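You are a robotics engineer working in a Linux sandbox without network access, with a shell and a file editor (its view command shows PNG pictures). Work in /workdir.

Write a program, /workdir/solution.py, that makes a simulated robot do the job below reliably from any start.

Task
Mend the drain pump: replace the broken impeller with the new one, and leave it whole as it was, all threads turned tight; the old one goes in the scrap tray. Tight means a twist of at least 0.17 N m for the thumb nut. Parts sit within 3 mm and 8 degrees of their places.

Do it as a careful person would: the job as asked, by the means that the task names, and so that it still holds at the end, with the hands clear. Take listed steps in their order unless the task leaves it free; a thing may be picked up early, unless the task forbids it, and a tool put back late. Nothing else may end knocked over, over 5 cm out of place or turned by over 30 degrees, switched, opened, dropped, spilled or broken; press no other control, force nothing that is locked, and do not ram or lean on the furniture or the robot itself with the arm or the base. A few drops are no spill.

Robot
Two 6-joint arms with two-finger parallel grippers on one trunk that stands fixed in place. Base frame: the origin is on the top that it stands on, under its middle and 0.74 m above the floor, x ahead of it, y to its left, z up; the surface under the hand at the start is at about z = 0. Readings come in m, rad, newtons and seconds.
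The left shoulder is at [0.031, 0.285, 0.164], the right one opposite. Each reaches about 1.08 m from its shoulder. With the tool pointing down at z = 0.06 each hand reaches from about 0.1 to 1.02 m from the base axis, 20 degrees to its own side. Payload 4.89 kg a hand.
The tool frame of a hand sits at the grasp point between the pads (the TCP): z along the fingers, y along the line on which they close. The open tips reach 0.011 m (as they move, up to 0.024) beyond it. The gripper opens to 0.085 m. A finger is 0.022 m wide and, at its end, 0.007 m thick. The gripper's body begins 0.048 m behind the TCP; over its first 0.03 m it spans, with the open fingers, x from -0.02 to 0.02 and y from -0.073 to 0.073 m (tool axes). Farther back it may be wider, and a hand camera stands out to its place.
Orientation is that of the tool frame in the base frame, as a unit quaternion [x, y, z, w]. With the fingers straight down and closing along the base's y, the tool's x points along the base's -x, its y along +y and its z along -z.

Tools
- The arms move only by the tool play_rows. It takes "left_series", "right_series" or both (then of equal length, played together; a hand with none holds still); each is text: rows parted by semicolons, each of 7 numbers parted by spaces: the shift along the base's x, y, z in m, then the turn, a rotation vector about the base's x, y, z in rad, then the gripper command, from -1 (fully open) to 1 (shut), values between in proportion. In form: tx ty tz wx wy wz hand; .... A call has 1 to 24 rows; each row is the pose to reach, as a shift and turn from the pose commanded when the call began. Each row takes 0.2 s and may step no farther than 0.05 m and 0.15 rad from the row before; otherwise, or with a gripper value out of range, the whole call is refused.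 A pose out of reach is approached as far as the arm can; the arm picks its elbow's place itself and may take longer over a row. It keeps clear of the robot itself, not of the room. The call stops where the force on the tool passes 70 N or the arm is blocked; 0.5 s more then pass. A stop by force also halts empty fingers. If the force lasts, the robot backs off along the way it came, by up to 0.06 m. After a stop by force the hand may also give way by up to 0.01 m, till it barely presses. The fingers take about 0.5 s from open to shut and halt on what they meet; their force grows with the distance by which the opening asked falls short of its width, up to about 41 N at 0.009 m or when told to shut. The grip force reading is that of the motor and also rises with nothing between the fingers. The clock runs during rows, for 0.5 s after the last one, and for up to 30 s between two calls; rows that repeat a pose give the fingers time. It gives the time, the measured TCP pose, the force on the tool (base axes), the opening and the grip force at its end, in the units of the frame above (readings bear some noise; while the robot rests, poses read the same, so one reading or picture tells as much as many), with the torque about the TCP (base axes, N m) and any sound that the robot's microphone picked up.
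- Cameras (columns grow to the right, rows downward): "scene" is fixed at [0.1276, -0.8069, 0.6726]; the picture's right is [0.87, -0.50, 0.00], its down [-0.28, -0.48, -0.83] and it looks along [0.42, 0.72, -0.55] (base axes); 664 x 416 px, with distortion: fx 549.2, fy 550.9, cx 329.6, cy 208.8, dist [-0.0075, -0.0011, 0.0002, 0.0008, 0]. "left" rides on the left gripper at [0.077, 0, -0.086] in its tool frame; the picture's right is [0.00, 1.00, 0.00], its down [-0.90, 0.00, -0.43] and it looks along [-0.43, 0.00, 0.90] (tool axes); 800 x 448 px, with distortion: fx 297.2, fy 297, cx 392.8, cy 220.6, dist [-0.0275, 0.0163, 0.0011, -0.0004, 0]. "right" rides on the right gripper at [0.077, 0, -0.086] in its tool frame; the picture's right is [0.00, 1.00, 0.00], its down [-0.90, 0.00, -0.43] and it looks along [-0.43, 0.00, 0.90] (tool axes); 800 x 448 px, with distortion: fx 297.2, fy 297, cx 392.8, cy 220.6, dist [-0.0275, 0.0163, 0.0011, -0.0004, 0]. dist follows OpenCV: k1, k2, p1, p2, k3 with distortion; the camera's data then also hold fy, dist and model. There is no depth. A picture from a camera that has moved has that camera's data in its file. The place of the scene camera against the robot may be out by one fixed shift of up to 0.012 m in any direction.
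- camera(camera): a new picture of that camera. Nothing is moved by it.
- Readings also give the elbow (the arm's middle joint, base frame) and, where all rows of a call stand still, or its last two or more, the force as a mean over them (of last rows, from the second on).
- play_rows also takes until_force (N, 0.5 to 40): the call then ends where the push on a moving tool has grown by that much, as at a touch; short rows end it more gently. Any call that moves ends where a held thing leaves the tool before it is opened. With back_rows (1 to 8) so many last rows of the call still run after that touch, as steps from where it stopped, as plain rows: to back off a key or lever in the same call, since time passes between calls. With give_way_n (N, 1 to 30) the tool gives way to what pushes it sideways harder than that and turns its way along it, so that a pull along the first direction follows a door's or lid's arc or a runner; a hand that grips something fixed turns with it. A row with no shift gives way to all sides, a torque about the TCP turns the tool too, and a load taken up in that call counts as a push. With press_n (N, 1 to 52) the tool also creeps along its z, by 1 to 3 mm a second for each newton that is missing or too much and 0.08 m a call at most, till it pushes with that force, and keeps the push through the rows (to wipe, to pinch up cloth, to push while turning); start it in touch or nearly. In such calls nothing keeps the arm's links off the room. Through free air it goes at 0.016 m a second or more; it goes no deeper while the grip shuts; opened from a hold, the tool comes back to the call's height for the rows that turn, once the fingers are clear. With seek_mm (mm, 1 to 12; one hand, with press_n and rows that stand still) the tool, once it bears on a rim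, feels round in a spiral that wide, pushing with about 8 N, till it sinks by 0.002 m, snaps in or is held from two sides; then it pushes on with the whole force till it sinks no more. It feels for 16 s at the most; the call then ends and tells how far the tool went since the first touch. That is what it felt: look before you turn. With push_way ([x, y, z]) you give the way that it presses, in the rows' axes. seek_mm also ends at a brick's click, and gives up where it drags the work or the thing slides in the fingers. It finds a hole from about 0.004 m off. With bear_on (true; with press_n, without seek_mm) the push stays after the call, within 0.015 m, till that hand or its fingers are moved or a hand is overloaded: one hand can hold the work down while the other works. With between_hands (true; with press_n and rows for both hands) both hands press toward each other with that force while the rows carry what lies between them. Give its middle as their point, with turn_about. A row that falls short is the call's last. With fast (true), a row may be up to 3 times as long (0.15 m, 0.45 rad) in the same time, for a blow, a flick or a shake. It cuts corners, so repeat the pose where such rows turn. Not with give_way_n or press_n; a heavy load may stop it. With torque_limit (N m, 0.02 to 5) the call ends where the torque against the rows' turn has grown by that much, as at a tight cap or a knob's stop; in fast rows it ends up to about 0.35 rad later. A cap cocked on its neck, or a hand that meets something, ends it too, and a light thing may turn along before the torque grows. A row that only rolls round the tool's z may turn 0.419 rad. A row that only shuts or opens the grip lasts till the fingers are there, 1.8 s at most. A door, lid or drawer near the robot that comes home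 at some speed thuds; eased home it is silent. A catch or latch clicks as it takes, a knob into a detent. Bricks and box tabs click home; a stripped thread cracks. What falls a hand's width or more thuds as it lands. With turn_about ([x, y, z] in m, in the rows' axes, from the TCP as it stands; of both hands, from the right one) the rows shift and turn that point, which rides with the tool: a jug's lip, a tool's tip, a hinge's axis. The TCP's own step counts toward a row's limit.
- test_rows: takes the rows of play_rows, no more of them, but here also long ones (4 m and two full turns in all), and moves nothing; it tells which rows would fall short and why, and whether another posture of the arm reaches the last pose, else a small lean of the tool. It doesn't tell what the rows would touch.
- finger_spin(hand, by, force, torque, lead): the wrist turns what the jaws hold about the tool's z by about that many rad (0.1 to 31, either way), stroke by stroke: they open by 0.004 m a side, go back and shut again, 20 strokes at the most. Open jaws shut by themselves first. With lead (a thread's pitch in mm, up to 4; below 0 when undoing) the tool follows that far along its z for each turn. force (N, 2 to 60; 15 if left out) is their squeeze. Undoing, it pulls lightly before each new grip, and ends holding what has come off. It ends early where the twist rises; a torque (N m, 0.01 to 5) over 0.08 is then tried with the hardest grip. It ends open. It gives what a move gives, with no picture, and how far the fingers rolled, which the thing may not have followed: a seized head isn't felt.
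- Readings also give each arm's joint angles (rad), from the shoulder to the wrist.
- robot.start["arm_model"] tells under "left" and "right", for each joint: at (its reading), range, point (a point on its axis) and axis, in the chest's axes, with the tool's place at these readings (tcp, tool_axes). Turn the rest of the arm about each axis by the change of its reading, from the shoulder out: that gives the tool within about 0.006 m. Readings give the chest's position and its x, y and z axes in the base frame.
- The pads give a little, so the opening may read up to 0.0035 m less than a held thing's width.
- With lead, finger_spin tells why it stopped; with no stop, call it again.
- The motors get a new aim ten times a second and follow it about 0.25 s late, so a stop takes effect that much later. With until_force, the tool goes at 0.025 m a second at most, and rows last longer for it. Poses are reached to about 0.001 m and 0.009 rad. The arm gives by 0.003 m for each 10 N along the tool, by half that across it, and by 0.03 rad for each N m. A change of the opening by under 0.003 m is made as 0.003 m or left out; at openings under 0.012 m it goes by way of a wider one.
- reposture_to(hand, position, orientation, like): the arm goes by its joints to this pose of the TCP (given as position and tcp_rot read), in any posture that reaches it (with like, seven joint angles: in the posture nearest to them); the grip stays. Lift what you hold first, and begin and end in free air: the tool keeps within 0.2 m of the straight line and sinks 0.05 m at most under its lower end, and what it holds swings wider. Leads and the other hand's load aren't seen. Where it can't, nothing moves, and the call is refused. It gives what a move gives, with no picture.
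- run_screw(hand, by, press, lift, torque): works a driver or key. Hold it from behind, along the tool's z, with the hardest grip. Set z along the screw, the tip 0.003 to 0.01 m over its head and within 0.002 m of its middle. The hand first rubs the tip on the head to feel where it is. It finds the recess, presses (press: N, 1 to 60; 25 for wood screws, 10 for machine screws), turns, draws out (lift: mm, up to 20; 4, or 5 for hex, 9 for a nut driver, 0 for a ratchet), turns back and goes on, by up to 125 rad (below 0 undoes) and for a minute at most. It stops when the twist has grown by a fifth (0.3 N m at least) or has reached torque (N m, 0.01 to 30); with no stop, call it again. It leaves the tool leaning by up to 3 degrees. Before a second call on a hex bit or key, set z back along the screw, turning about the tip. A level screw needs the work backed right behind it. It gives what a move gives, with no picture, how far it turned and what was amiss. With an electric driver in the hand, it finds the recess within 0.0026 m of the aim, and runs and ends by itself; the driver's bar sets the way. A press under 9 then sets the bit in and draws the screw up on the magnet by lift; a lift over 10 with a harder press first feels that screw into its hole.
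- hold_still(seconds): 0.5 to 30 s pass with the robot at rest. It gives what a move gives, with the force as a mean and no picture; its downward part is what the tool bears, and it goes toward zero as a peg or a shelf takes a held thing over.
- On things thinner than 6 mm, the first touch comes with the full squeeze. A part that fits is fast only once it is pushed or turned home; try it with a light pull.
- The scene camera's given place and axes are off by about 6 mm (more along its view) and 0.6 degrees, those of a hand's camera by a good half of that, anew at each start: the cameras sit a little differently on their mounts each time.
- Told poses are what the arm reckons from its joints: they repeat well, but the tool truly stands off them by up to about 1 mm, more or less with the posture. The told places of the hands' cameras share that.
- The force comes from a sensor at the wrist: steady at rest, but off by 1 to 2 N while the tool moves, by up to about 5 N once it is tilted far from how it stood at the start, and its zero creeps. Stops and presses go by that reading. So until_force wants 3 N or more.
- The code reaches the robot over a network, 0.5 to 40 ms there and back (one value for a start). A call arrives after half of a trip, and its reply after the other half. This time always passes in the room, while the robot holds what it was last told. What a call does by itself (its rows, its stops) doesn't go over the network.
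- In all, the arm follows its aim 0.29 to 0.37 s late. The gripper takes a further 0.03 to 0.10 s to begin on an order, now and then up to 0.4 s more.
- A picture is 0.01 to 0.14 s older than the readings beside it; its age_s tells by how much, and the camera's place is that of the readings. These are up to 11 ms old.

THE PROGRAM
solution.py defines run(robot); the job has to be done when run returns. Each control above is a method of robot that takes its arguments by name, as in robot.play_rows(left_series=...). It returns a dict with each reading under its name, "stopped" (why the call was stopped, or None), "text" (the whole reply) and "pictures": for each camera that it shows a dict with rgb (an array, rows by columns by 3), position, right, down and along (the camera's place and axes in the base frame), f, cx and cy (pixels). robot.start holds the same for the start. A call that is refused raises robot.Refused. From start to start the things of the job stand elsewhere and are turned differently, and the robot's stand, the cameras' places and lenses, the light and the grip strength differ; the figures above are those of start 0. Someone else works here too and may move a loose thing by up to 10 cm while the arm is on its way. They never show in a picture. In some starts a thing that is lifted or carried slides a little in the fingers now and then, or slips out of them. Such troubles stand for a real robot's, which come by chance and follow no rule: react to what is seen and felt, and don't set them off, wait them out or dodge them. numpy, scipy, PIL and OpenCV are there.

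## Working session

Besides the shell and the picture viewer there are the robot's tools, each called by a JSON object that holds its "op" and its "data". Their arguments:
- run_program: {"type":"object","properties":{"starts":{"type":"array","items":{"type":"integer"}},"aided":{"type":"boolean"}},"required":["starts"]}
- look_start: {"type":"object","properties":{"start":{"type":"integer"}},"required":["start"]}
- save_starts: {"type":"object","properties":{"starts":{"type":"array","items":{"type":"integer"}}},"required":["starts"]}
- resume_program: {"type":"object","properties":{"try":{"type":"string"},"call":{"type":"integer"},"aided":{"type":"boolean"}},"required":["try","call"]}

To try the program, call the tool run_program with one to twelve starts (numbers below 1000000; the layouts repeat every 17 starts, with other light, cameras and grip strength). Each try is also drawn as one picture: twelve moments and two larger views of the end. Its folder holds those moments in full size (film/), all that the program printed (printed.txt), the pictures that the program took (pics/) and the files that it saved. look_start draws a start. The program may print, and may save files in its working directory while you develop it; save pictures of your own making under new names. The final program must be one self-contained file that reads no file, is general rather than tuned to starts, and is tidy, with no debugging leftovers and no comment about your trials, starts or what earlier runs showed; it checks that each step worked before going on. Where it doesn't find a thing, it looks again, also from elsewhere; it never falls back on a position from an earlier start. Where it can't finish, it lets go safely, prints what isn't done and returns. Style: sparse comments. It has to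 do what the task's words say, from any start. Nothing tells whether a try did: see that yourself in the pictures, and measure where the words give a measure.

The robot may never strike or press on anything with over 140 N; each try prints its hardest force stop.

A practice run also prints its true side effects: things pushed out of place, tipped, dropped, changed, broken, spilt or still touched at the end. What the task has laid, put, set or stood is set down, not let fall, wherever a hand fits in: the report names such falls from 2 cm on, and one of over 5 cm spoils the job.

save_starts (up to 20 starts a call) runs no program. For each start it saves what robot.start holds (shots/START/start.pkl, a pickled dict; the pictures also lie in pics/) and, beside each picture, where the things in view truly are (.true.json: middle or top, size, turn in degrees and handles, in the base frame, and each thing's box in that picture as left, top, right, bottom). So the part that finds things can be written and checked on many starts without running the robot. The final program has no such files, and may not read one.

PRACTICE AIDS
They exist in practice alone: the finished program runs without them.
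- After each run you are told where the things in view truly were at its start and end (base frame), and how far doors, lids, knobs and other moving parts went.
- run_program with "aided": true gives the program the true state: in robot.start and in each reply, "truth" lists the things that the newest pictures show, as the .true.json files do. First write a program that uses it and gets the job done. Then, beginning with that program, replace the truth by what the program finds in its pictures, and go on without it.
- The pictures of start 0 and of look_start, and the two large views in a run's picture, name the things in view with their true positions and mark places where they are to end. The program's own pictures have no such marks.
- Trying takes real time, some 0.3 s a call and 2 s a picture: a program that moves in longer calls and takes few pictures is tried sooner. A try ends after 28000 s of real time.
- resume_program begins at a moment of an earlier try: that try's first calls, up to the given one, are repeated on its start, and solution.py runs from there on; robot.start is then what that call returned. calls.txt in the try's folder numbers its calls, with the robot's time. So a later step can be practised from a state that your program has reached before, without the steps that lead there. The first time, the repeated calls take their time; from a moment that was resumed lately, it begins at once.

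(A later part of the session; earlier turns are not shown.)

View /tmp/m0.png

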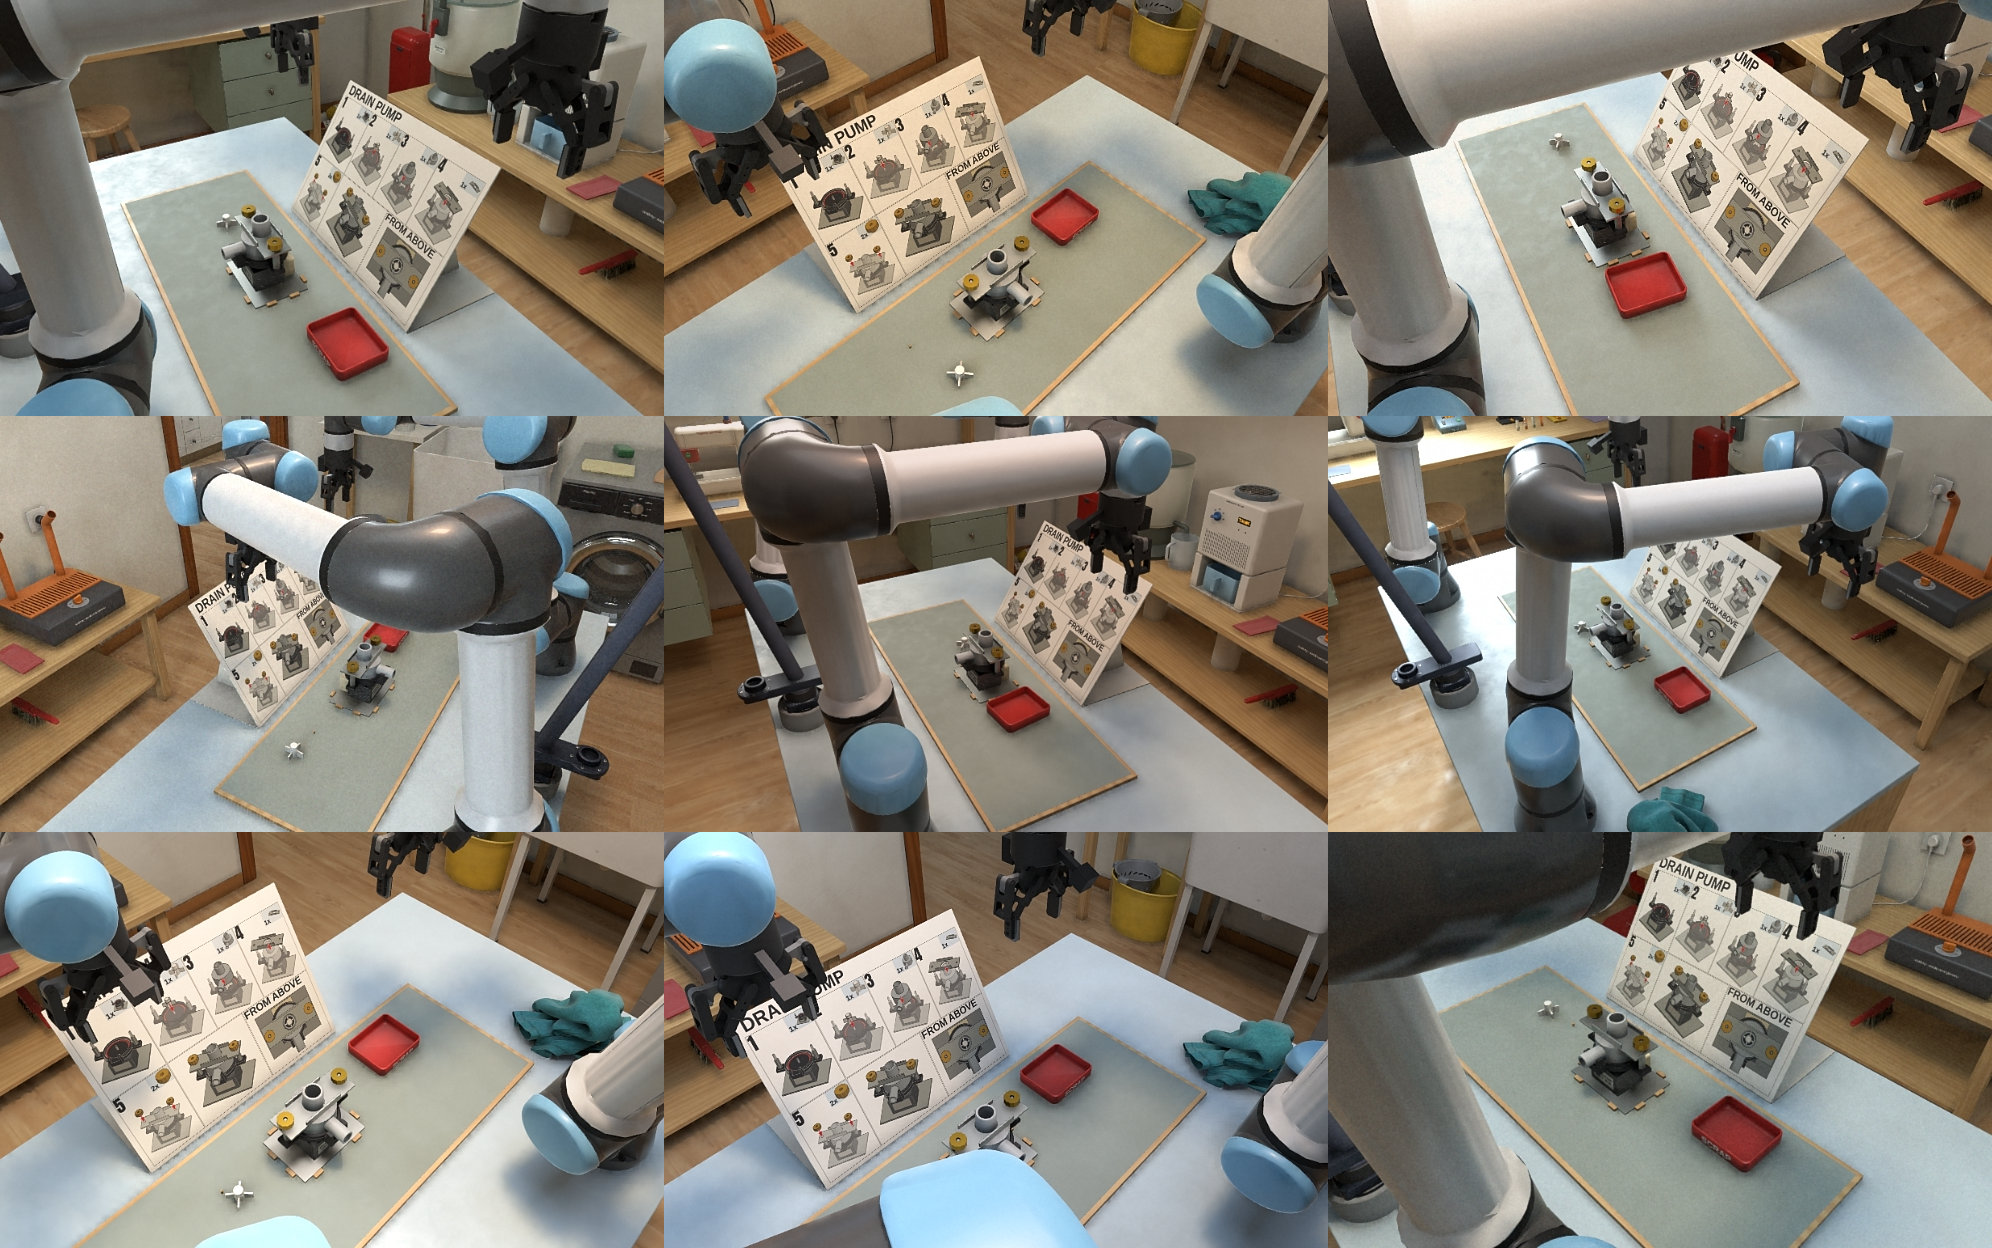

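View /tmp/m1.png

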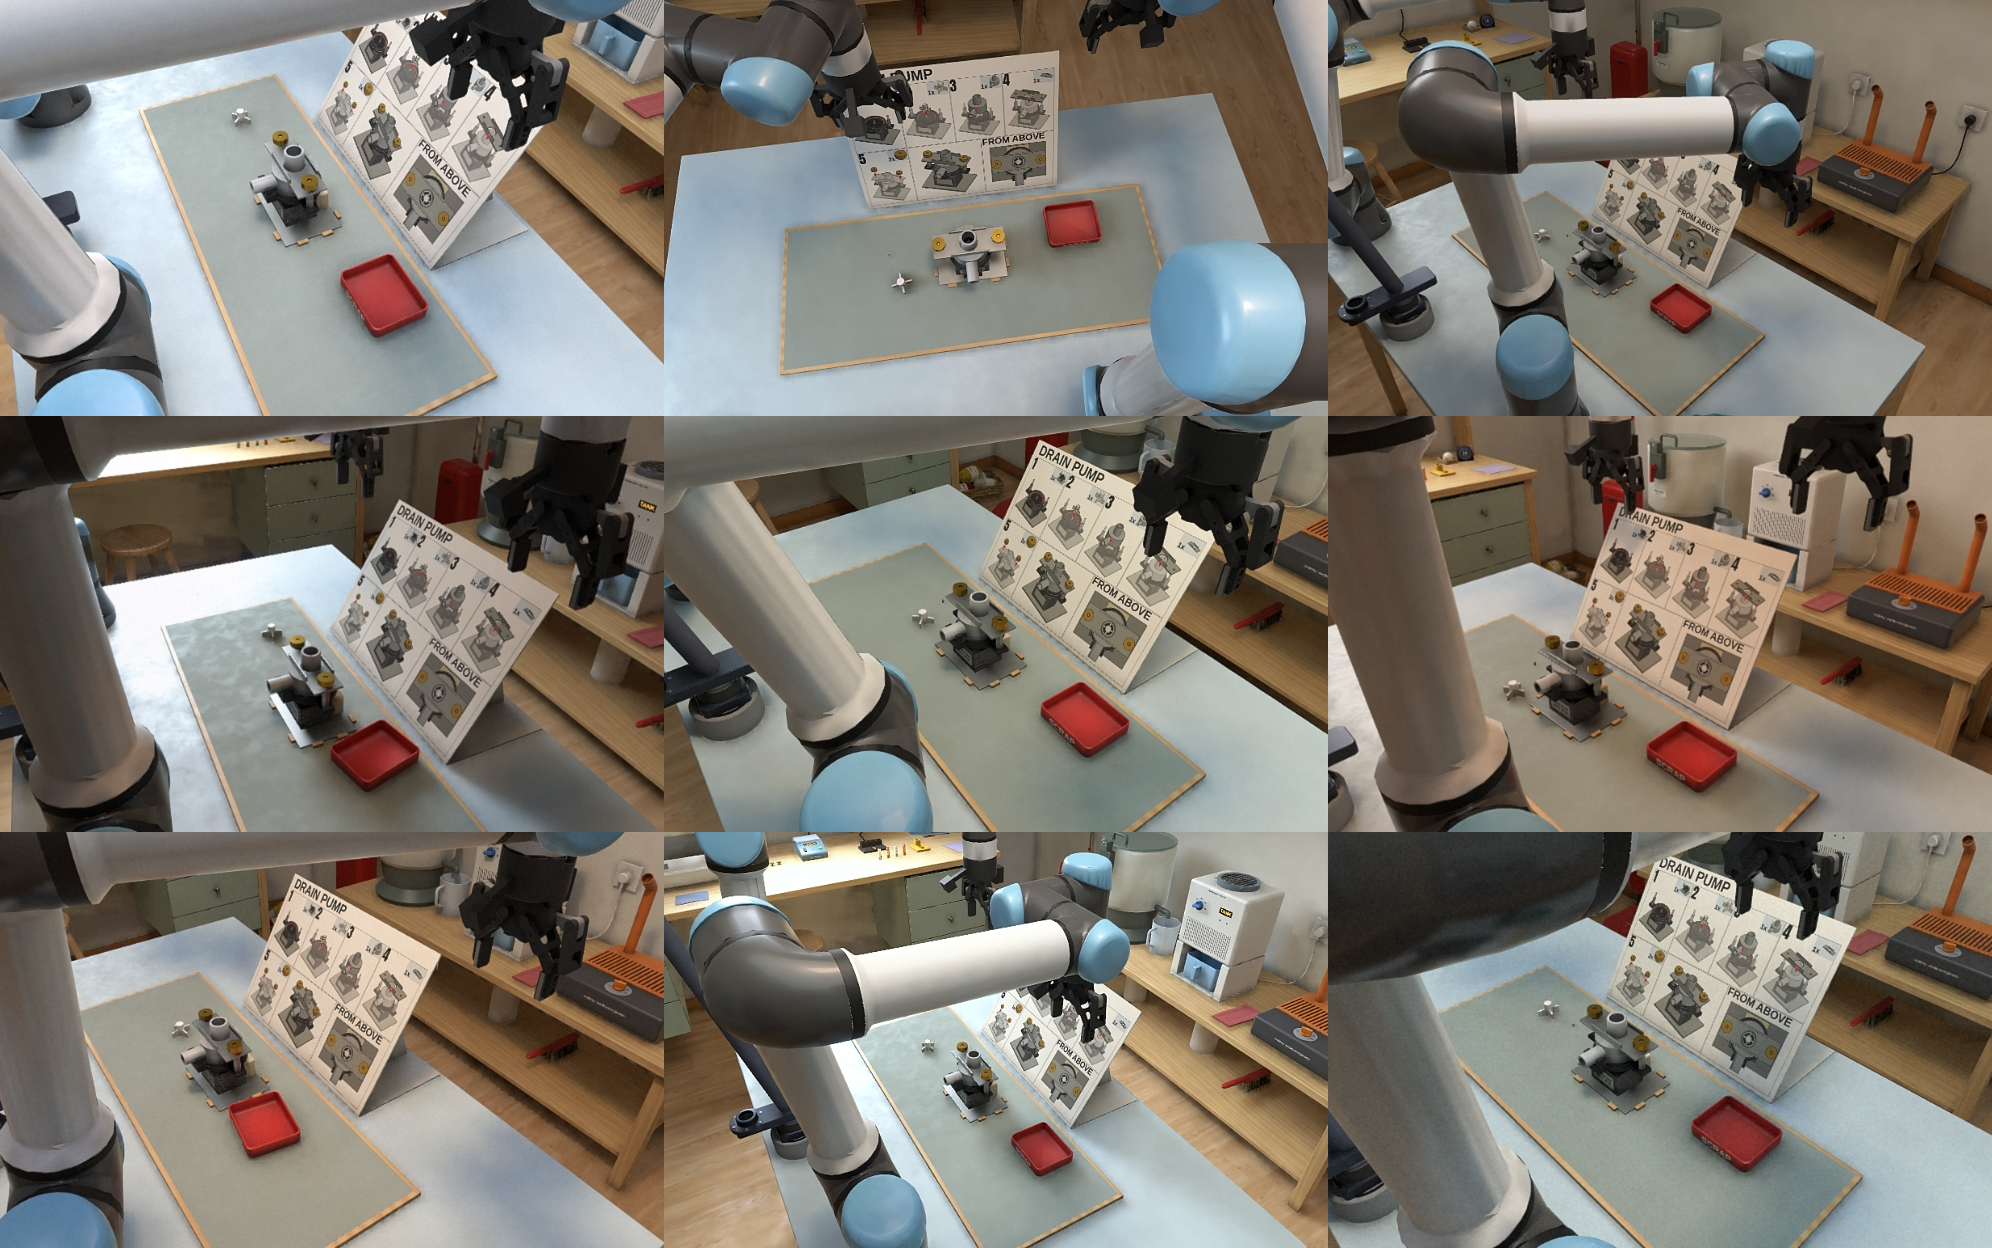

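```bash
cd /workdir; python3 -c "
import json,pickle
for i in range(11,17):
    s=pickle.load(open(f'shots/{i}/start.pkl','rb'))
    print('--',i,s['left_position'],s['right_position'])
    seen={}
    for c in ['scene','left','right']:
        for t in json.load(open(f'shots/{i}/pics/000_{c}.true.json'))['things']:
            k=(t['name'],str(t.get('centre',t.get('top'))))
            if k not in seen:
                seen[k]=t
                if 'size' not in t: print('   ',t)
                elif t['name'] not in ('thumb nut','pump housing','pump motor'): print('   ',t['name'],t.get('centre',t.get('top')),t.get('yaw'))
for i in range(17):
    s=pickle.load(open(f'shots/{i}/start.pkl','rb'))
    p=s['pictures']['right']; q=s['pictures']['left']
    print(i,p['f'],p['cx'],p['cy'],p['rgb'].shape,p['dist'],(p['position']-s['right_position']).round(4),p['along'].round(3),'|',q['f'],(q['position']-s['left_position']).round(4))
"
```

```text
-- 11 [0.4751, -0.0114, 0.3859] [0.5047, -0.5265, 0.3137]
    clamp plate [0.394, -0.17, 0.111] -90.0
    new impeller [0.373, 0.037, 0.022] 28.0
    broken impeller [0.394, -0.17, 0.086] -90.0
    scrap tray [0.434, -0.39, 0.013] -90.0
    scrap tray [0.434, -0.39, 0.022] -90.0
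    pump leaflet [0.632, -0.17, 0.133] -90.0
    pump board [0.364, -0.17, 0.009] -90.0
    {'name': 'teal t-shirt', 'centre': [0.194, -0.687, 0.032], 'corners': [[0.312, -0.64, 0.008], [0.239, -0.588, 0.002], [0.095, -0.758, 0.004], [0.144, -0.788, 0.004]], 'top_z': 0.111, 'own_corners': [[0.199, -0.766, 0.001], [0.191, -0.694, 0.001], [0.293, -0.638, 0.001], [0.118, -0.742, 0.001]], 'lies_open': 0.21, 'neck': [0.217, -0.603, 0.005], 'box': [364, 414, 409, 419]}
-- 12 [0.5513, 0.0997, 0.3307] [0.5511, -0.348, 0.3609]
    clamp plate [0.394, -0.07, 0.111] -90.0
    new impeller [0.415, 0.182, 0.022] -103.0
    scrap tray [0.438, -0.208, 0.013] -168.0
    pump leaflet [0.632, -0.047, 0.133] -90.0
    scrap tray [0.438, -0.208, 0.022] -168.0
    pump board [0.364, -0.07, 0.009] -90.0
-- 13 [0.4711, 0.0553, 0.3891] [0.4366, -0.4414, 0.3526]
    clamp plate [0.394, -0.12, 0.111] -90.0
    new impeller [0.361, 0.019, 0.022] -136.0
    scrap tray [0.434, -0.34, 0.013] -90.0
    scrap tray [0.434, -0.34, 0.022] -90.0
    pump leaflet [0.632, -0.12, 0.133] -90.0
    pump board [0.364, -0.12, 0.009] -90.0
    {'name': 'teal t-shirt', 'centre': [0.195, -0.637, 0.032], 'corners': [[0.312, -0.59, 0.008], [0.239, -0.538, 0.002], [0.095, -0.708, 0.004], [0.144, -0.738, 0.004]], 'top_z': 0.111, 'own_corners': [[0.199, -0.716, 0.001], [0.191, -0.644, 0.001], [0.293, -0.588, 0.001], [0.118, -0.692, 0.001]], 'lies_open': 0.21, 'neck': [0.217, -0.553, 0.005]}
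-- 14 [0.6254, 0.088, 0.2869] [0.5443, -0.4, 0.3906]
    clamp plate [0.394, -0.07, 0.111] -90.0
    new impeller [0.343, 0.045, 0.022] -155.0
    scrap tray [0.434, -0.29, 0.013] -90.0
    pump leaflet [0.632, -0.07, 0.133] -90.0
    scrap tray [0.434, -0.29, 0.022] -90.0
    pump board [0.364, -0.07, 0.009] -90.0
-- 15 [0.5378, 0.1594, 0.3458] [0.6159, -0.4574, 0.3402]
    clamp plate [0.394, -0.07, 0.111] -90.0
    new impeller [0.381, 0.109, 0.022] 104.0
    scrap tray [0.388, -0.218, 0.013] -100.0
    pump leaflet [0.632, -0.07, 0.133] -90.0
    pump board [0.364, -0.07, 0.009] -90.0
-- 16 [0.5384, 0.157, 0.3364] [0.4844, -0.2834, 0.3175]
    clamp plate [0.394, -0.07, 0.111] -90.0
    new impeller [0.375, 0.152, 0.022] -72.0
    scrap tray [0.434, -0.29, 0.013] -90.0
    scrap tray [0.434, -0.29, 0.022] -90.0
    pump leaflet [0.63, -0.051, 0.133] -91.0
    pump board [0.364, -0.07, 0.009] -90.0
0 297.2 392.8 220.6 (448, 800, 3) [-0.0275  0.0163  0.0011 -0.0004  0.    ] [-0.077   0.0006  0.0856] [ 0.43  -0.001 -0.903] | 297.2 [-0.0769  0.0003  0.087 ]
1 297.2 392.8 220.6 (448, 800, 3) [-0.0275  0.0163  0.0011 -0.0004  0.    ] [-0.077   0.0004  0.0859] [ 0.429  0.    -0.903] | 297.2 [-0.0769  0.0002  0.0871]
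2 297.2 392.8 220.6 (448, 800, 3) [-0.0275  0.0163  0.0011 -0.0004  0.    ] [-0.0771  0.0009  0.0859] [ 0.432 -0.002 -0.902] | 297.2 [-0.0769  0.0005  0.0871]
3 297.2 392.8 220.6 (448, 800, 3) [-0.0275  0.0163  0.0011 -0.0004  0.    ] [-0.077  -0.0005  0.0859] [ 0.432 -0.001 -0.902] | 297.2 [-0.0771 -0.0001  0.087 ]
4 297.2 392.8 220.6 (448, 800, 3) [-0.0275  0.0163  0.0011 -0.0004  0.    ] [-0.0764 -0.0008  0.0856] [ 0.43   0.002 -0.903] | 297.2 [-0.0767 -0.0005  0.0876]
5 297.2 392.8 220.6 (448, 800, 3) [-0.0275  0.0163  0.0011 -0.0004  0.    ] [-0.0761 -0.0003  0.0863] [ 0.43   0.    -0.903] | 297.2 [-0.0769  0.0001  0.0867]
6 297.2 392.8 220.6 (448, 800, 3) [-0.0275  0.0163  0.0011 -0.0004  0.    ] [-0.0768  0.0007  0.0862] [ 0.43  -0.    -0.903] | 297.2 [-0.0764  0.0005  0.0871]
7 297.2 392.8 220.6 (448, 800, 3) [-0.0275  0.0163  0.0011 -0.0004  0.    ] [-0.0767  0.0006  0.0858] [ 0.432  0.003 -0.902] | 297.2 [-0.0768  0.0006  0.0872]
8 297.2 392.8 220.6 (448, 800, 3) [-0.0275  0.0163  0.0011 -0.0004  0.    ] [-0.0761 -0.0008  0.086 ] [ 0.43   0.003 -0.903] | 297.2 [-0.0763 -0.0005  0.0871]
9 297.2 392.8 220.6 (448, 800, 3) [-0.0275  0.0163  0.0011 -0.0004  0.    ] [-0.0764  0.0006  0.0859] [ 0.431  0.    -0.902] | 297.2 [-0.0768  0.0003  0.087 ]
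10 297.2 392.8 220.6 (448, 800, 3) [-0.0275  0.0163  0.0011 -0.0004  0.    ] [-0.0764  0.      0.086 ] [ 0.432 -0.003 -0.902] | 297.2 [-0.0762 -0.0002  0.0873]
11 297.2 392.8 220.6 (448, 800, 3) [-0.0275  0.0163  0.0011 -0.0004  0.    ] [-0.0766  0.0002  0.0858] [ 0.431  0.    -0.902] | 297.2 [-0.0766  0.0001  0.0871]
12 297.2 392.8 220.6 (448, 800, 3) [-0.0275  0.0163  0.0011 -0.0004  0.    ] [-0.0768 -0.0004  0.0862] [ 0.431 -0.001 -0.902] | 297.2 [-0.0769 -0.0001  0.0869]
13 297.2 392.8 220.6 (448, 800, 3) [-0.0275  0.0163  0.0011 -0.0004  0.    ] [-0.0768 -0.0006  0.0857] [ 0.432  0.    -0.902] | 297.2 [-0.0766 -0.0004  0.0873]
14 297.2 392.8 220.6 (448, 800, 3) [-0.0275  0.0163  0.0011 -0.0004  0.    ] [-0.0775 -0.0001  0.0857] [ 0.431 -0.002 -0.902] | 297.2 [-0.0772  0.0002  0.0869]
15 297.2 392.8 220.6 (448, 800, 3) [-0.0275  0.0163  0.0011 -0.0004  0.    ] [-0.0765  0.0002  0.0862] [ 0.432 -0.001 -0.902] | 297.2 [-0.0764  0.0003  0.0868]
16 297.2 392.8 220.6 (448, 800, 3) [-0.0275  0.0163  0.0011 -0.0004  0.    ] [-0.0763 -0.0003  0.0859] [ 0.43  -0.001 -0.903] | 297.2 [-0.0766 -0.0002  0.0869]
```

```bash
mkdir -p /workdir/dev && cd /workdir && cat > dev/lib.py <<'EOF'
import numpy as np, cv2, pickle
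from scipy.spatial.transform import Rotation as Rot

def down(yaw=0.0, pitch=0.0):
    return Rot.from_euler('z', yaw) * Rot.from_euler('y', -pitch) * Rot.from_quat([0, 1, 0, 0])

def grip_cmd(gap):
    return float(np.clip(1 - 2 * gap / 0.085, -1, 1))

class Arm:
    def __init__(s, robot, side):
        s.r, s.side = robot, side
        s.last = robot.start
        s.p = np.array(s.last[side + '_position'], float)
        s.R = Rot.from_quat(s.last[side + '_tcp_rot'])
        s.g = -1.0 if s.last[side + '_finger_force'] < 5 else 1.0
        if s.g < 0: s.g = grip_cmd(s.last[side + '_finger_gap'])
    def get(s, k): return np.array(s.last[s.side + '_' + k])
    def sync(s):
        s.p = s.get('position').astype(float); s.R = Rot.from_quat(s.get('tcp_rot'))
    def note(s, tag):
        l = s.last
        print(f"[{l['time_s']:.1f}] {tag}: p={s.get('position')} yaw={np.degrees((Rot.from_quat(s.get('tcp_rot'))*down().inv()).as_rotvec()).round(1)} F={s.get('ft_force')} M={s.get('moment')} gap={s.get('finger_gap')} gf={s.get('finger_force')} stop={l['stopped']}")
    def move(s, p=None, R=None, g=None, step=0.04, astep=0.14, hold=0, tag='move', **kw):
        p = s.p if p is None else np.array(p, float)
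        R = s.R if R is None else R
        if g is not None: s.g = g
        while True:
            d = p - s.p; w = (R * s.R.inv()).as_rotvec()
            n = max(1, int(np.ceil(max(np.linalg.norm(d) / step, np.linalg.norm(w) / astep) - 1e-9)))
            m = min(n, 24 - hold)
            ks = list(range(1, m + 1)) + ([m] * hold if m == n else [])
            rows = ';'.join(' '.join(f'{v:.5f}' for v in [*(d * k / n), *(w * k / n), s.g]) for k in ks)
            s.last = s.r.play_rows(**{s.side + '_series': rows}, **kw)
            if s.last['stopped'] or kw:
                s.sync(); break
            s.p = s.p + d * m / n; s.R = Rot.from_rotvec(w * m / n) * s.R
            if m == n: break
        s.note(tag)
        return s.last
    def snap(s, name, cam=None):
        r = s.r.camera(camera=cam or s.side)
        pic = r['pictures'][cam or s.side]
        pickle.dump(dict(pic=pic, p=s.get('position'), q=s.get('tcp_rot'), truth=r.get('truth')), open(name + '.pkl', 'wb'))
        return r
EOF
cat > dev/e1.py <<'EOF'
def run(robot):
    L, A = Arm(robot, 'left'), Arm(robot, 'right')
    L.move([L.p[0], L.p[1], 0.40]); L.move([0.40, 0.50, 0.35])
    print(L.last['text']); print(L.last.keys(), L.last['pictures'].keys())
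    A.move([A.p[0], A.p[1], 0.38], down())
    c = np.array([0.394, -0.07, 0])
    A.move([0.36, -0.07, 0.30], down()); A.snap('over')
    A.move([0.42, -0.07, 0.20], down(0, 0.5)); A.snap('leaf')
    A.move([0.47, 0.03, 0.20], down(0, 0.5)); A.snap('leaf2')
    A.move([0.47, -0.16, 0.20], down(0, 0.5)); A.snap('leaf3')
    A.move([0.394, -0.07, 0.20], down(0, 0))
    A.move([0.394, -0.07, 0.16], down(0, 0)); A.snap('p0')
    A.move([0.394, -0.07, 0.16], down(np.pi/2, 0)); A.snap('p90')
    A.move([0.394, -0.07, 0.16], down(0, 0))
    A.move([0.394, -0.07, 0.16], down(-np.pi/2, 0)); A.snap('pm90')
    A.move([0.389, 0.116, 0.16], down(0, 0))
    A.move([0.389, 0.116, 0.06], down(0, 0)); A.snap('imp')
    A.move([0.389, 0.05, 0.06], down(0, 0)); A.snap('imp2')
    A.move([0.389, 0.05, 0.2], down(0, 0))
    A.move([0.30, -0.07, 0.2], down(0, 0.6))
    A.move([0.30, -0.07, 0.07], down(0, 0.6)); A.snap('side')
    A.move([0.30, -0.07, 0.2], down(0, 0.6))
    print(A.last['text'])
EOF
cat dev/lib.py dev/e1.py > solution.py
```

```text
(no output)
```

{"op": "run_program", "data": {"starts": [0], "aided": true}}

```text
start 0: the program ran to its end; ended at 37 s after 29 calls; force stops 0; side effects: none; picture: runs/002_start0/film.png
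truly, at the start (base frame, m): pump housing middle [0.376, -0.07, 0.104], turned -90.0 degrees; clamp plate middle [0.394, -0.07, 0.111], turned -90.0 degrees; new impeller middle [0.389, 0.116, 0.022], turned -21.0 degrees; thumb nut middle [0.394, -0.014, 0.117], turned -90.0 degrees; thumb nut middle [0.394, -0.126, 0.117], turned -90.0 degrees; scrap tray top [0.434, -0.29, 0.013], turned -90.0 degrees; pump leaflet middle [0.631, -0.095, 0.133], turned -89.0 degrees; pump motor middle [0.391, -0.07, 0.066], turned -90.0 degrees; pump board middle [0.364, -0.07, 0.009], turned -90.0 degrees; scrap tray middle [0.434, -0.29, 0.022], turned -90.0 degrees
truly, at the end (base frame, m): pump housing middle [0.376, -0.071, 0.104], turned -90.0 degrees; clamp plate middle [0.394, -0.072, 0.111], turned -90.0 degrees; new impeller middle [0.389, 0.115, 0.022], turned -21.0 degrees; thumb nut middle [0.394, -0.015, 0.117], turned -90.0 degrees; thumb nut middle [0.394, -0.127, 0.117], turned -90.0 degrees; scrap tray top [0.434, -0.291, 0.013], turned -90.0 degrees; pump motor middle [0.391, -0.071, 0.066], turned -90.0 degrees; pump board middle [0.364, -0.071, 0.009], turned -90.0 degrees; scrap tray middle [0.434, -0.291, 0.022], turned -90.0 degrees; pump leaflet middle [0.631, -0.095, 0.133], turned -89.0 degrees
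p=0.0853 gf=0.1 stop=None
[13.8] move: p=[ 0.4697 -0.1603  0.2   ] yaw=[  0.2 -28.6   0.1] F=[-2.9  0.9  0. ] M=[-0.11 -0.35 -0.05] gap=0.0853 gf=0.0 stop=None
[15.3] move: p=[ 0.3936 -0.0705  0.2005] yaw=[ 0.  -0.1 -0.1] F=[0.4 0.5 1. ] M=[-0.07  0.05 -0.01] gap=0.0853 gf=0.1 stop=None
[16.1] move: p=[ 0.3936 -0.0702  0.1597] yaw=[ 0.1  0.  -0.1] F=[-0.1  0.4  0.5] M=[-0.05 -0.01  0.  ] gap=0.0853 gf=0.1 stop=None
[19.2] move: p=[ 0.3938 -0.0701  0.1597] yaw=[ 0.3  0.1 90.2] F=[0.1 0.3 0.6] M=[-0.04  0.02  0.01] gap=0.0853 gf=0.0 stop=None
[22.2] move: p=[ 0.3936 -0.0702  0.16  ] yaw=[ 0.1 -0.1 -0.1] F=[0.1 0.2 0. ] M=[-0.02  0.01  0.  ] gap=0.0853 gf=0.0 stop=None
[25.2] move: p=[ 0.3937 -0.0702  0.1599] yaw=[  0.   -0.1 -90.2] F=[0.1 0.4 0.8] M=[-0.06  0.03  0.  ] gap=0.0853 gf=0.2 stop=None
[28.3] move: p=[0.3882 0.1157 0.1597] yaw=[-0.3 -0.1 -0.1] F=[0.  0.4 0. ] M=[-0.05  0.    0.  ] gap=0.0853 gf=0.0 stop=None
[29.5] move: p=[0.3886 0.116  0.0595] yaw=[-0.1 -0.1  0.2] F=[-0.5  0.1  0.3] M=[-0.01 -0.06  0.01] gap=0.0853 gf=0.1 stop=None
[30.6] move: p=[0.3887 0.0524 0.0627] yaw=[-1.3 -0.3  0.3] F=[-0.3 14.2  6.1] M=[-1.19 -0.03  0.  ] gap=0.085 gf=0.1 stop=None
[32.0] move: p=[0.3882 0.0493 0.2001] yaw=[ 0.  -0.2  0.2] F=[-0.1  0.6 -0.3] M=[-0.1   0.01  0.  ] gap=0.0853 gf=0.1 stop=None
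[33.8] move: p=[ 0.2996 -0.0706  0.1999] yaw=[  0.2 -34.6   0.1] F=[-3.5  0.5  0.3] M=[-0.06 -0.36 -0.01] gap=0.0853 gf=0.0 stop=None
[35.2] move: p=[ 0.2999 -0.0705  0.07  ] yaw=[  0.1 -34.6   0. ] F=[-3.7  0.1  0.9] M=[ 0.   -0.35  0.03] gap=0.0853 gf=0.0 stop=None
[36.6] move: p=[ 0.3    -0.0708  0.1999] yaw=[  0.1 -34.4   0.1] F=[-3.2 -0.3  0.3] M=[ 0.04 -0.35  0.04] gap=0.0853 gf=0.1 stop=None
time_s: 36.6
left_position: [0.3996, 0.5, 0.3499]
left_tcp_rot: [-0.001, 1.0, 0.0, 0.001]
left_ft_force: [0.8, -0.1, -0.2]
left_moment: [0.01, 0.1, -0.02]
left_finger_gap: 0.0853
left_finger_force: 0.0
left_joint angles: [-0.627, -0.408, 0.0, 1.881, 1.475, 1.569, -0.625]
left_elbow: [-0.072, 0.3161, 0.554]
right_position: [0.3, -0.0708, 0.1999]
right_tcp_rot: [-0.001, 0.955, 0.001, 0.296]
right_ft_force: [-3.2, -0.3, 0.3]
right_moment: [0.04, -0.35, 0.04]
right_finger_gap: 0.0853
right_finger_force: 0.1
right_joint angles: [0.906, -0.183, 0.0, 2.354, 2.573, 2.03, 0.808]
right_elbow: [0.0071, -0.477, 0.5818]
right joints allow a turn about the tool's z of: [2.094, -3.84]
chest position: [0.0001, 0.0001, 0.1641]
chest axes: [[1.0, 0.0, 0.0], [0.0, 1.0, 0.0], [0.0, 0.0, 1.0]]
```

```bash
cd /workdir/runs/002_start0; ls . pics film | head -80; cat calls.txt | cut -c1-150 | head -40; head -30 printed.txt | cut -c1-400
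```

```text
.:
calls.txt
film
film.png
imp.pkl
imp2.pkl
leaf.pkl
leaf2.pkl
leaf3.pkl
over.pkl
p0.pkl
p90.pkl
pics
pm90.pkl
printed.txt
side.pkl
solution.py

film:
00_0s.png
01_8s.png
02_8s.png
03_14s.png
04_19s.png
05_19s.png
06_25s.png
07_25s.png
08_31s.png
09_37s.png
10_37s.png
11_37s.png

pics:
000_left.json
000_left.png
000_right.json
000_right.png
000_scene.json
000_scene.png
006_right.json
006_right.png
008_right.json
008_right.png
010_right.json
010_right.png
013_right.json
013_right.png
016_right.json
016_right.png
019_right.json
019_right.png
023_right.json
023_right.png
026_right.json
026_right.png
029_right.json
029_right.png
033_right.json
033_right.png
1 1.3 s play_rows
2 3.9 s play_rows
3 4.7 s play_rows
4 8.4 s play_rows
5 8.4 s camera
6 10.8 s play_rows
7 10.8 s camera
8 12.2 s play_rows
9 12.2 s camera
10 13.8 s play_rows
11 13.8 s camera
12 15.3 s play_rows
13 16.1 s play_rows
14 16.1 s camera
15 19.2 s play_rows
16 19.2 s camera
17 22.2 s play_rows
18 25.2 s play_rows
19 25.2 s camera
20 28.3 s play_rows
21 29.5 s play_rows
22 29.5 s camera
23 30.6 s play_rows
24 30.6 s camera
25 32.0 s play_rows
26 33.8 s play_rows
27 35.2 s play_rows
28 35.2 s camera
29 36.6 s play_rows
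[1.3] move: p=[0.5795 0.1701 0.4   ] yaw=[-0.1 -0.1  0.1] F=[-0.1 -0.1 -0.1] M=[ 0.04 -0.01  0.  ] gap=0.0853 gf=0.0 stop=None
[3.9] move: p=[0.3994 0.5002 0.35  ] yaw=[-0.2 -0.2  0.1] F=[ 0.4 -0.1 -0.4] M=[0.01 0.07 0.  ] gap=0.0853 gf=0.0 stop=None
time_s: 3.9
left_position: [0.3994, 0.5002, 0.35]
left_tcp_rot: [-0.001, 1.0, -0.002, 0.002]
left_ft_force: [0.4, -0.1, -0.4]
left_moment: [0.01, 0.07, 0.0]
left_finger_gap: 0.0853
left_finger_force: 0.0
left_joint angles: [-0.63, -0.408, 0.0, 1.883, 1.475, 1.566, -0.628]
left_elbow: [-0.0719, 0.3151, 0.554]
right_position: [0.5749, -0.4431, 0.3874]
right_tcp_rot: [0.0, 1.0, 0.0, 0.0]
right_ft_force: [-0.1, 0.1, 0.1]
right_moment: [-0.01, -0.01, 0.0]
right_finger_gap: 0.0853
right_finger_force: 0.0
right_joint angles: [-0.309, 0.017, 0.0, 1.45, 1.468, 1.571, -0.309]
right_elbow: [0.0689, -0.4159, 0.589]
left joints allow a turn about the tool's z of: [2.443, -3.665]
chest position: [0.0001, 0.0001, 0.1641]
chest axes: [[1.0, 0.0001, 0.0], [-0.0001, 1.0, 0.0], [0.0, 0.0, 1.0]]
dict_keys(['stopped', 'text', 'time_s', 'left_position', 'left_tcp_rot', 'left_ft_force', 'left_moment', 'left_finger_gap', 'left_finger_force', 'left_joint angles', 'left_elbow', 'right_position', 'right_tcp_rot', 'right_ft_force', 'right_moment', 'right_finger_gap', 'right_finger_force', 'right_joint angles', 'right_elbow', "left joints allow a turn about the tool's z of", 'chest position', 'che
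[4.7] move: p=[ 0.5748 -0.4431  0.3798] yaw=[0. 0. 0.] F=[0.2 0.2 0.3] M=[-0.03  0.04  0.  ] gap=0.0853 gf=0.1 stop=None
[8.4] move: p=[ 0.3607 -0.0701  0.2994] yaw=[0. 0. 0.] F=[-0.2  0.2  0.4] M=[-0.02 -0.02  0.  ] gap=0.0853 gf=0.1 stop=None
[10.8] move: p=[ 0.4196 -0.0705  0.1997] yaw=[  0.  -28.6   0. ] F=[-3.6  0.1  0.7] M=[-0.02 -0.39  0.01] gap=0.0853 gf=0.1 stop=None
[12.2] move: p=[0.4697 0.03   0.1995] yaw=[  0.  -28.5   0. ] F=[-3.7  0.2  0.6] M=[-0.03 -0.4   0.01] gap=0.0853 gf=0.1 stop=None
[13.8] move: p=[ 0.4697 -0.1603  0.2   ] yaw=[  0.2 -28.6   0.1] F=[-2.9  0.9  0. ] M=[-0.11 -0.35 -0.05] gap=0.0853 gf=0.0 stop=None
[15.3] move: p=[ 0.3936 -0.0705  0.2005] yaw=[ 0.  -0.1 -0.1] F=[0.4 0.5 1. ] M=[-0.07  0.05 -0.01] gap=0.0853 gf=0.1 stop=None
[16.1] move: p=[ 0.3936 -0.0702  0.1597] yaw=[ 0.1  0.  -0.1] F=[-0.1  0.4  0.5] M=[-0.05 -0.01  0.  ] gap=0.0853 gf=0.1 stop=None
```

```bash
cd /workdir; cat > dev/mont.py <<'EOF'
import sys
from PIL import Image
# usage: mont.py out cols scale file[:l,t,r,b] ...
out,cols,sc=sys.argv[1],int(sys.argv[2]),float(sys.argv[3])
ims=[]
for a in sys.argv[4:]:
    f,*c=a.split(':'); im=Image.open(f).convert('RGB')
    if c: im=im.crop(tuple(int(v) for v in c[0].split(',')))
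    ims.append(im.resize((int(im.width*sc),int(im.height*sc)),Image.BICUBIC))
w=max(i.width for i in ims);h=max(i.height for i in ims)
W=Image.new('RGB',(w*cols,h*((len(ims)+cols-1)//cols)))
for k,i in enumerate(ims): W.paste(i,(w*(k%cols),h*(k//cols)))
W.save(out)
EOF
P=runs/002_start0/pics; python3 dev/mont.py /tmp/a.png 2 1 $P/006_right.png $P/008_right.png $P/010_right.png $P/013_right.png $P/016_right.png $P/019_right.png; python3 dev/mont.py /tmp/b.png 2 1 $P/023_right.png $P/026_right.png $P/029_right.png $P/033_right.png
```

```text
(no output)
```

View /tmp/a.png

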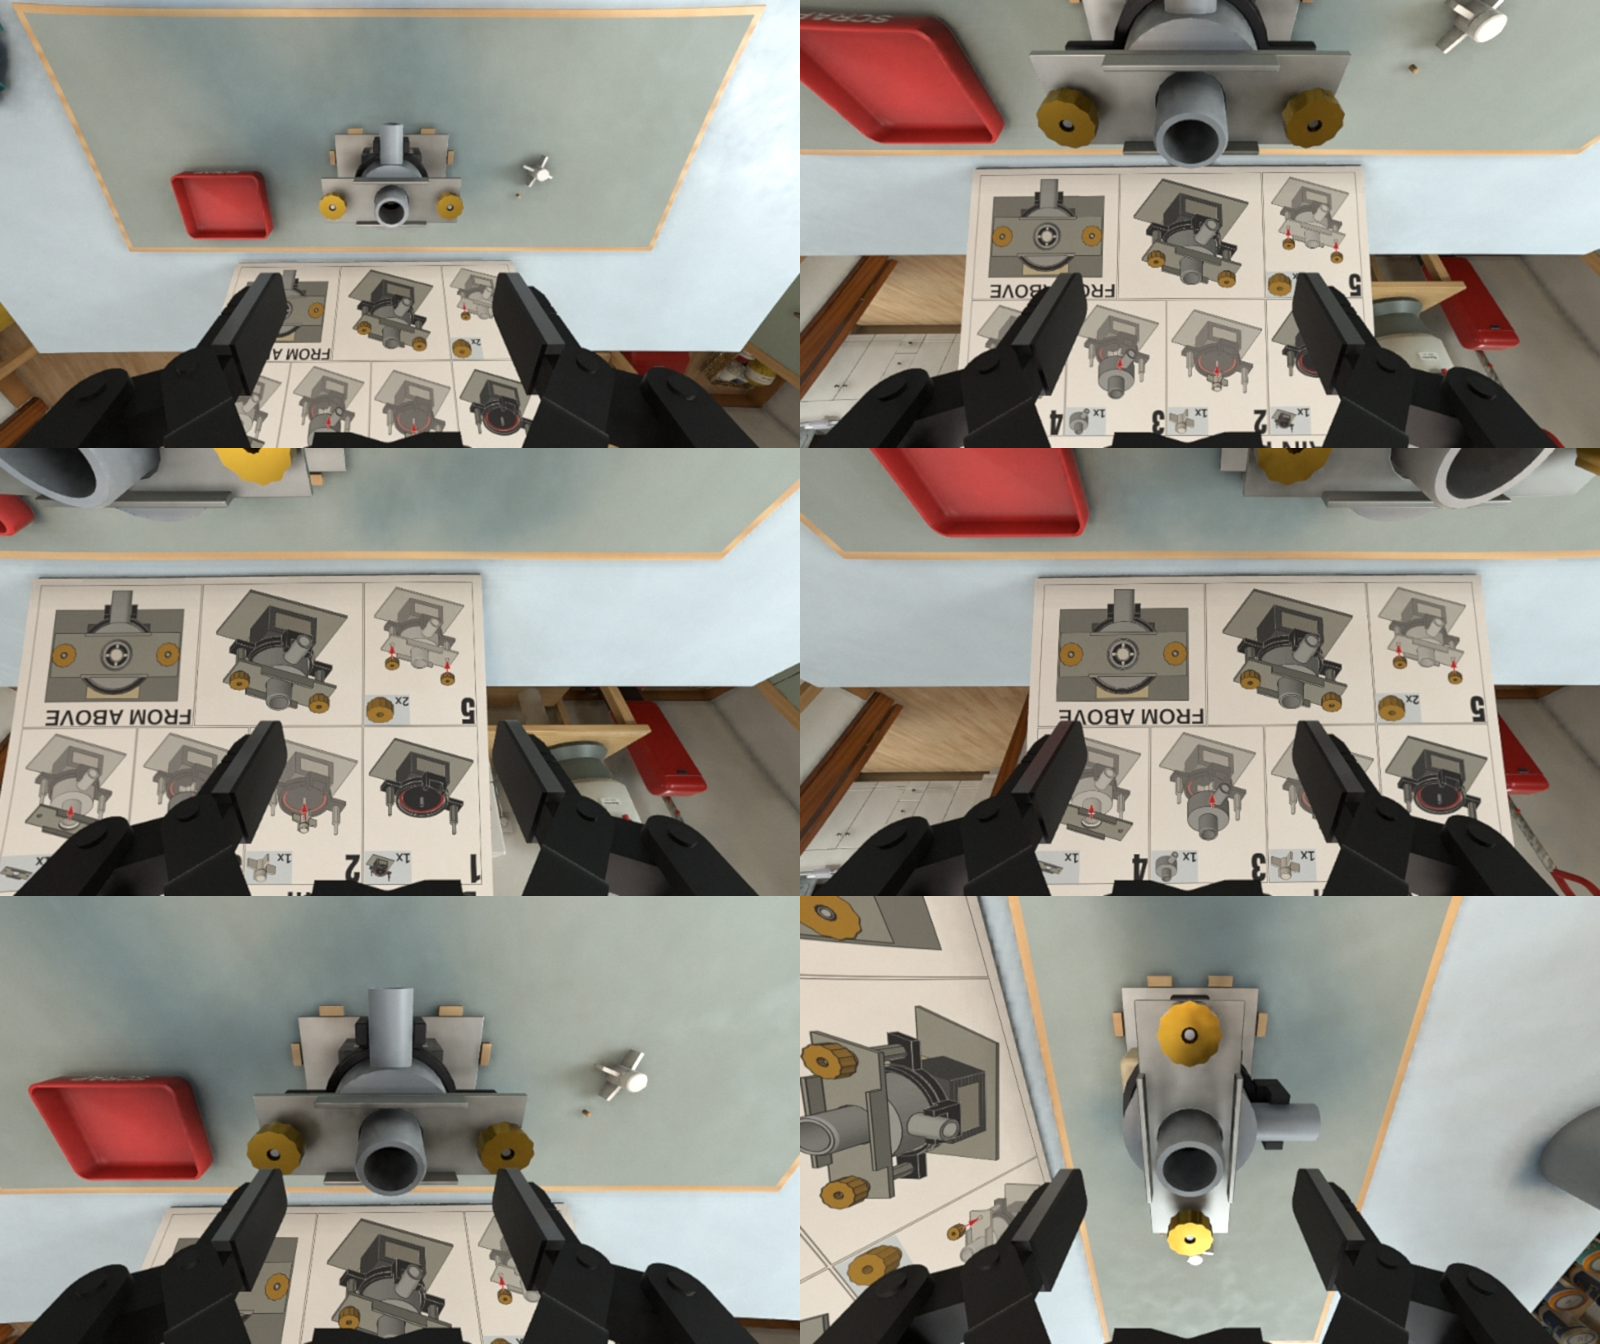

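View /tmp/b.png

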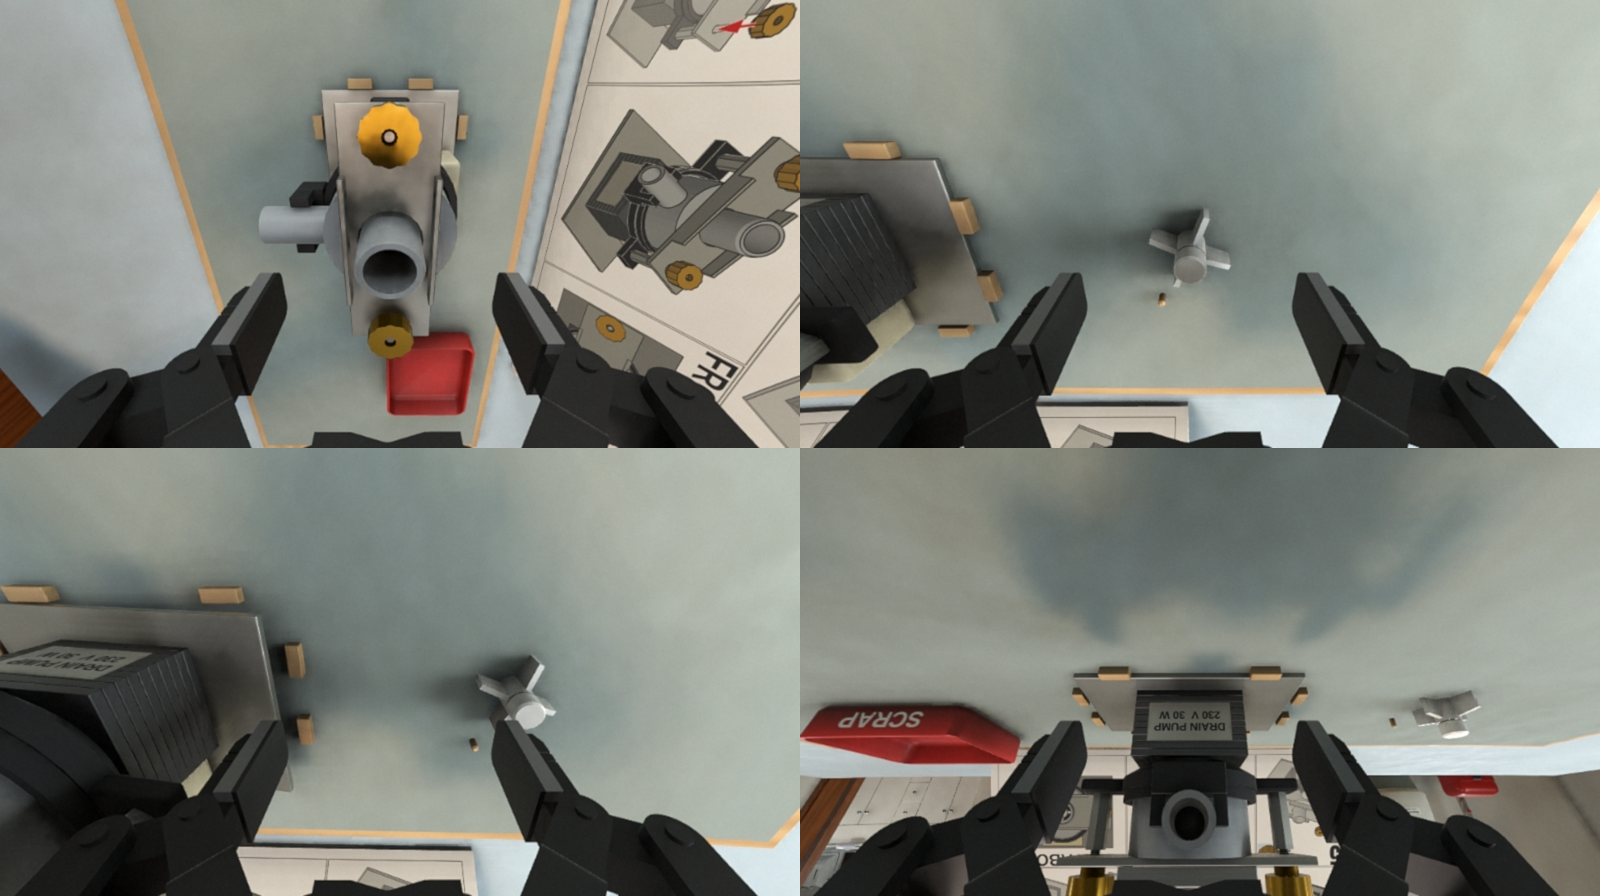

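```bash
cd /workdir; P=runs/002_start0/pics; python3 - <<'EOF'
from PIL import Image
P='/workdir/runs/002_start0/pics/'
a=Image.open(P+'010_right.png').crop((0,130,500,448)).rotate(180).resize((1500,954),Image.LANCZOS); a.save('/tmp/a.png')
EOF
python3 dev/mont.py /tmp/b.png 2 4 $P/026_right.png:290,170,490,330 $P/033_right.png:290,290,490,448 $P/016_right.png:230,140,430,300 $P/023_right.png:290,70,490,230
```

```text
(no output)
```

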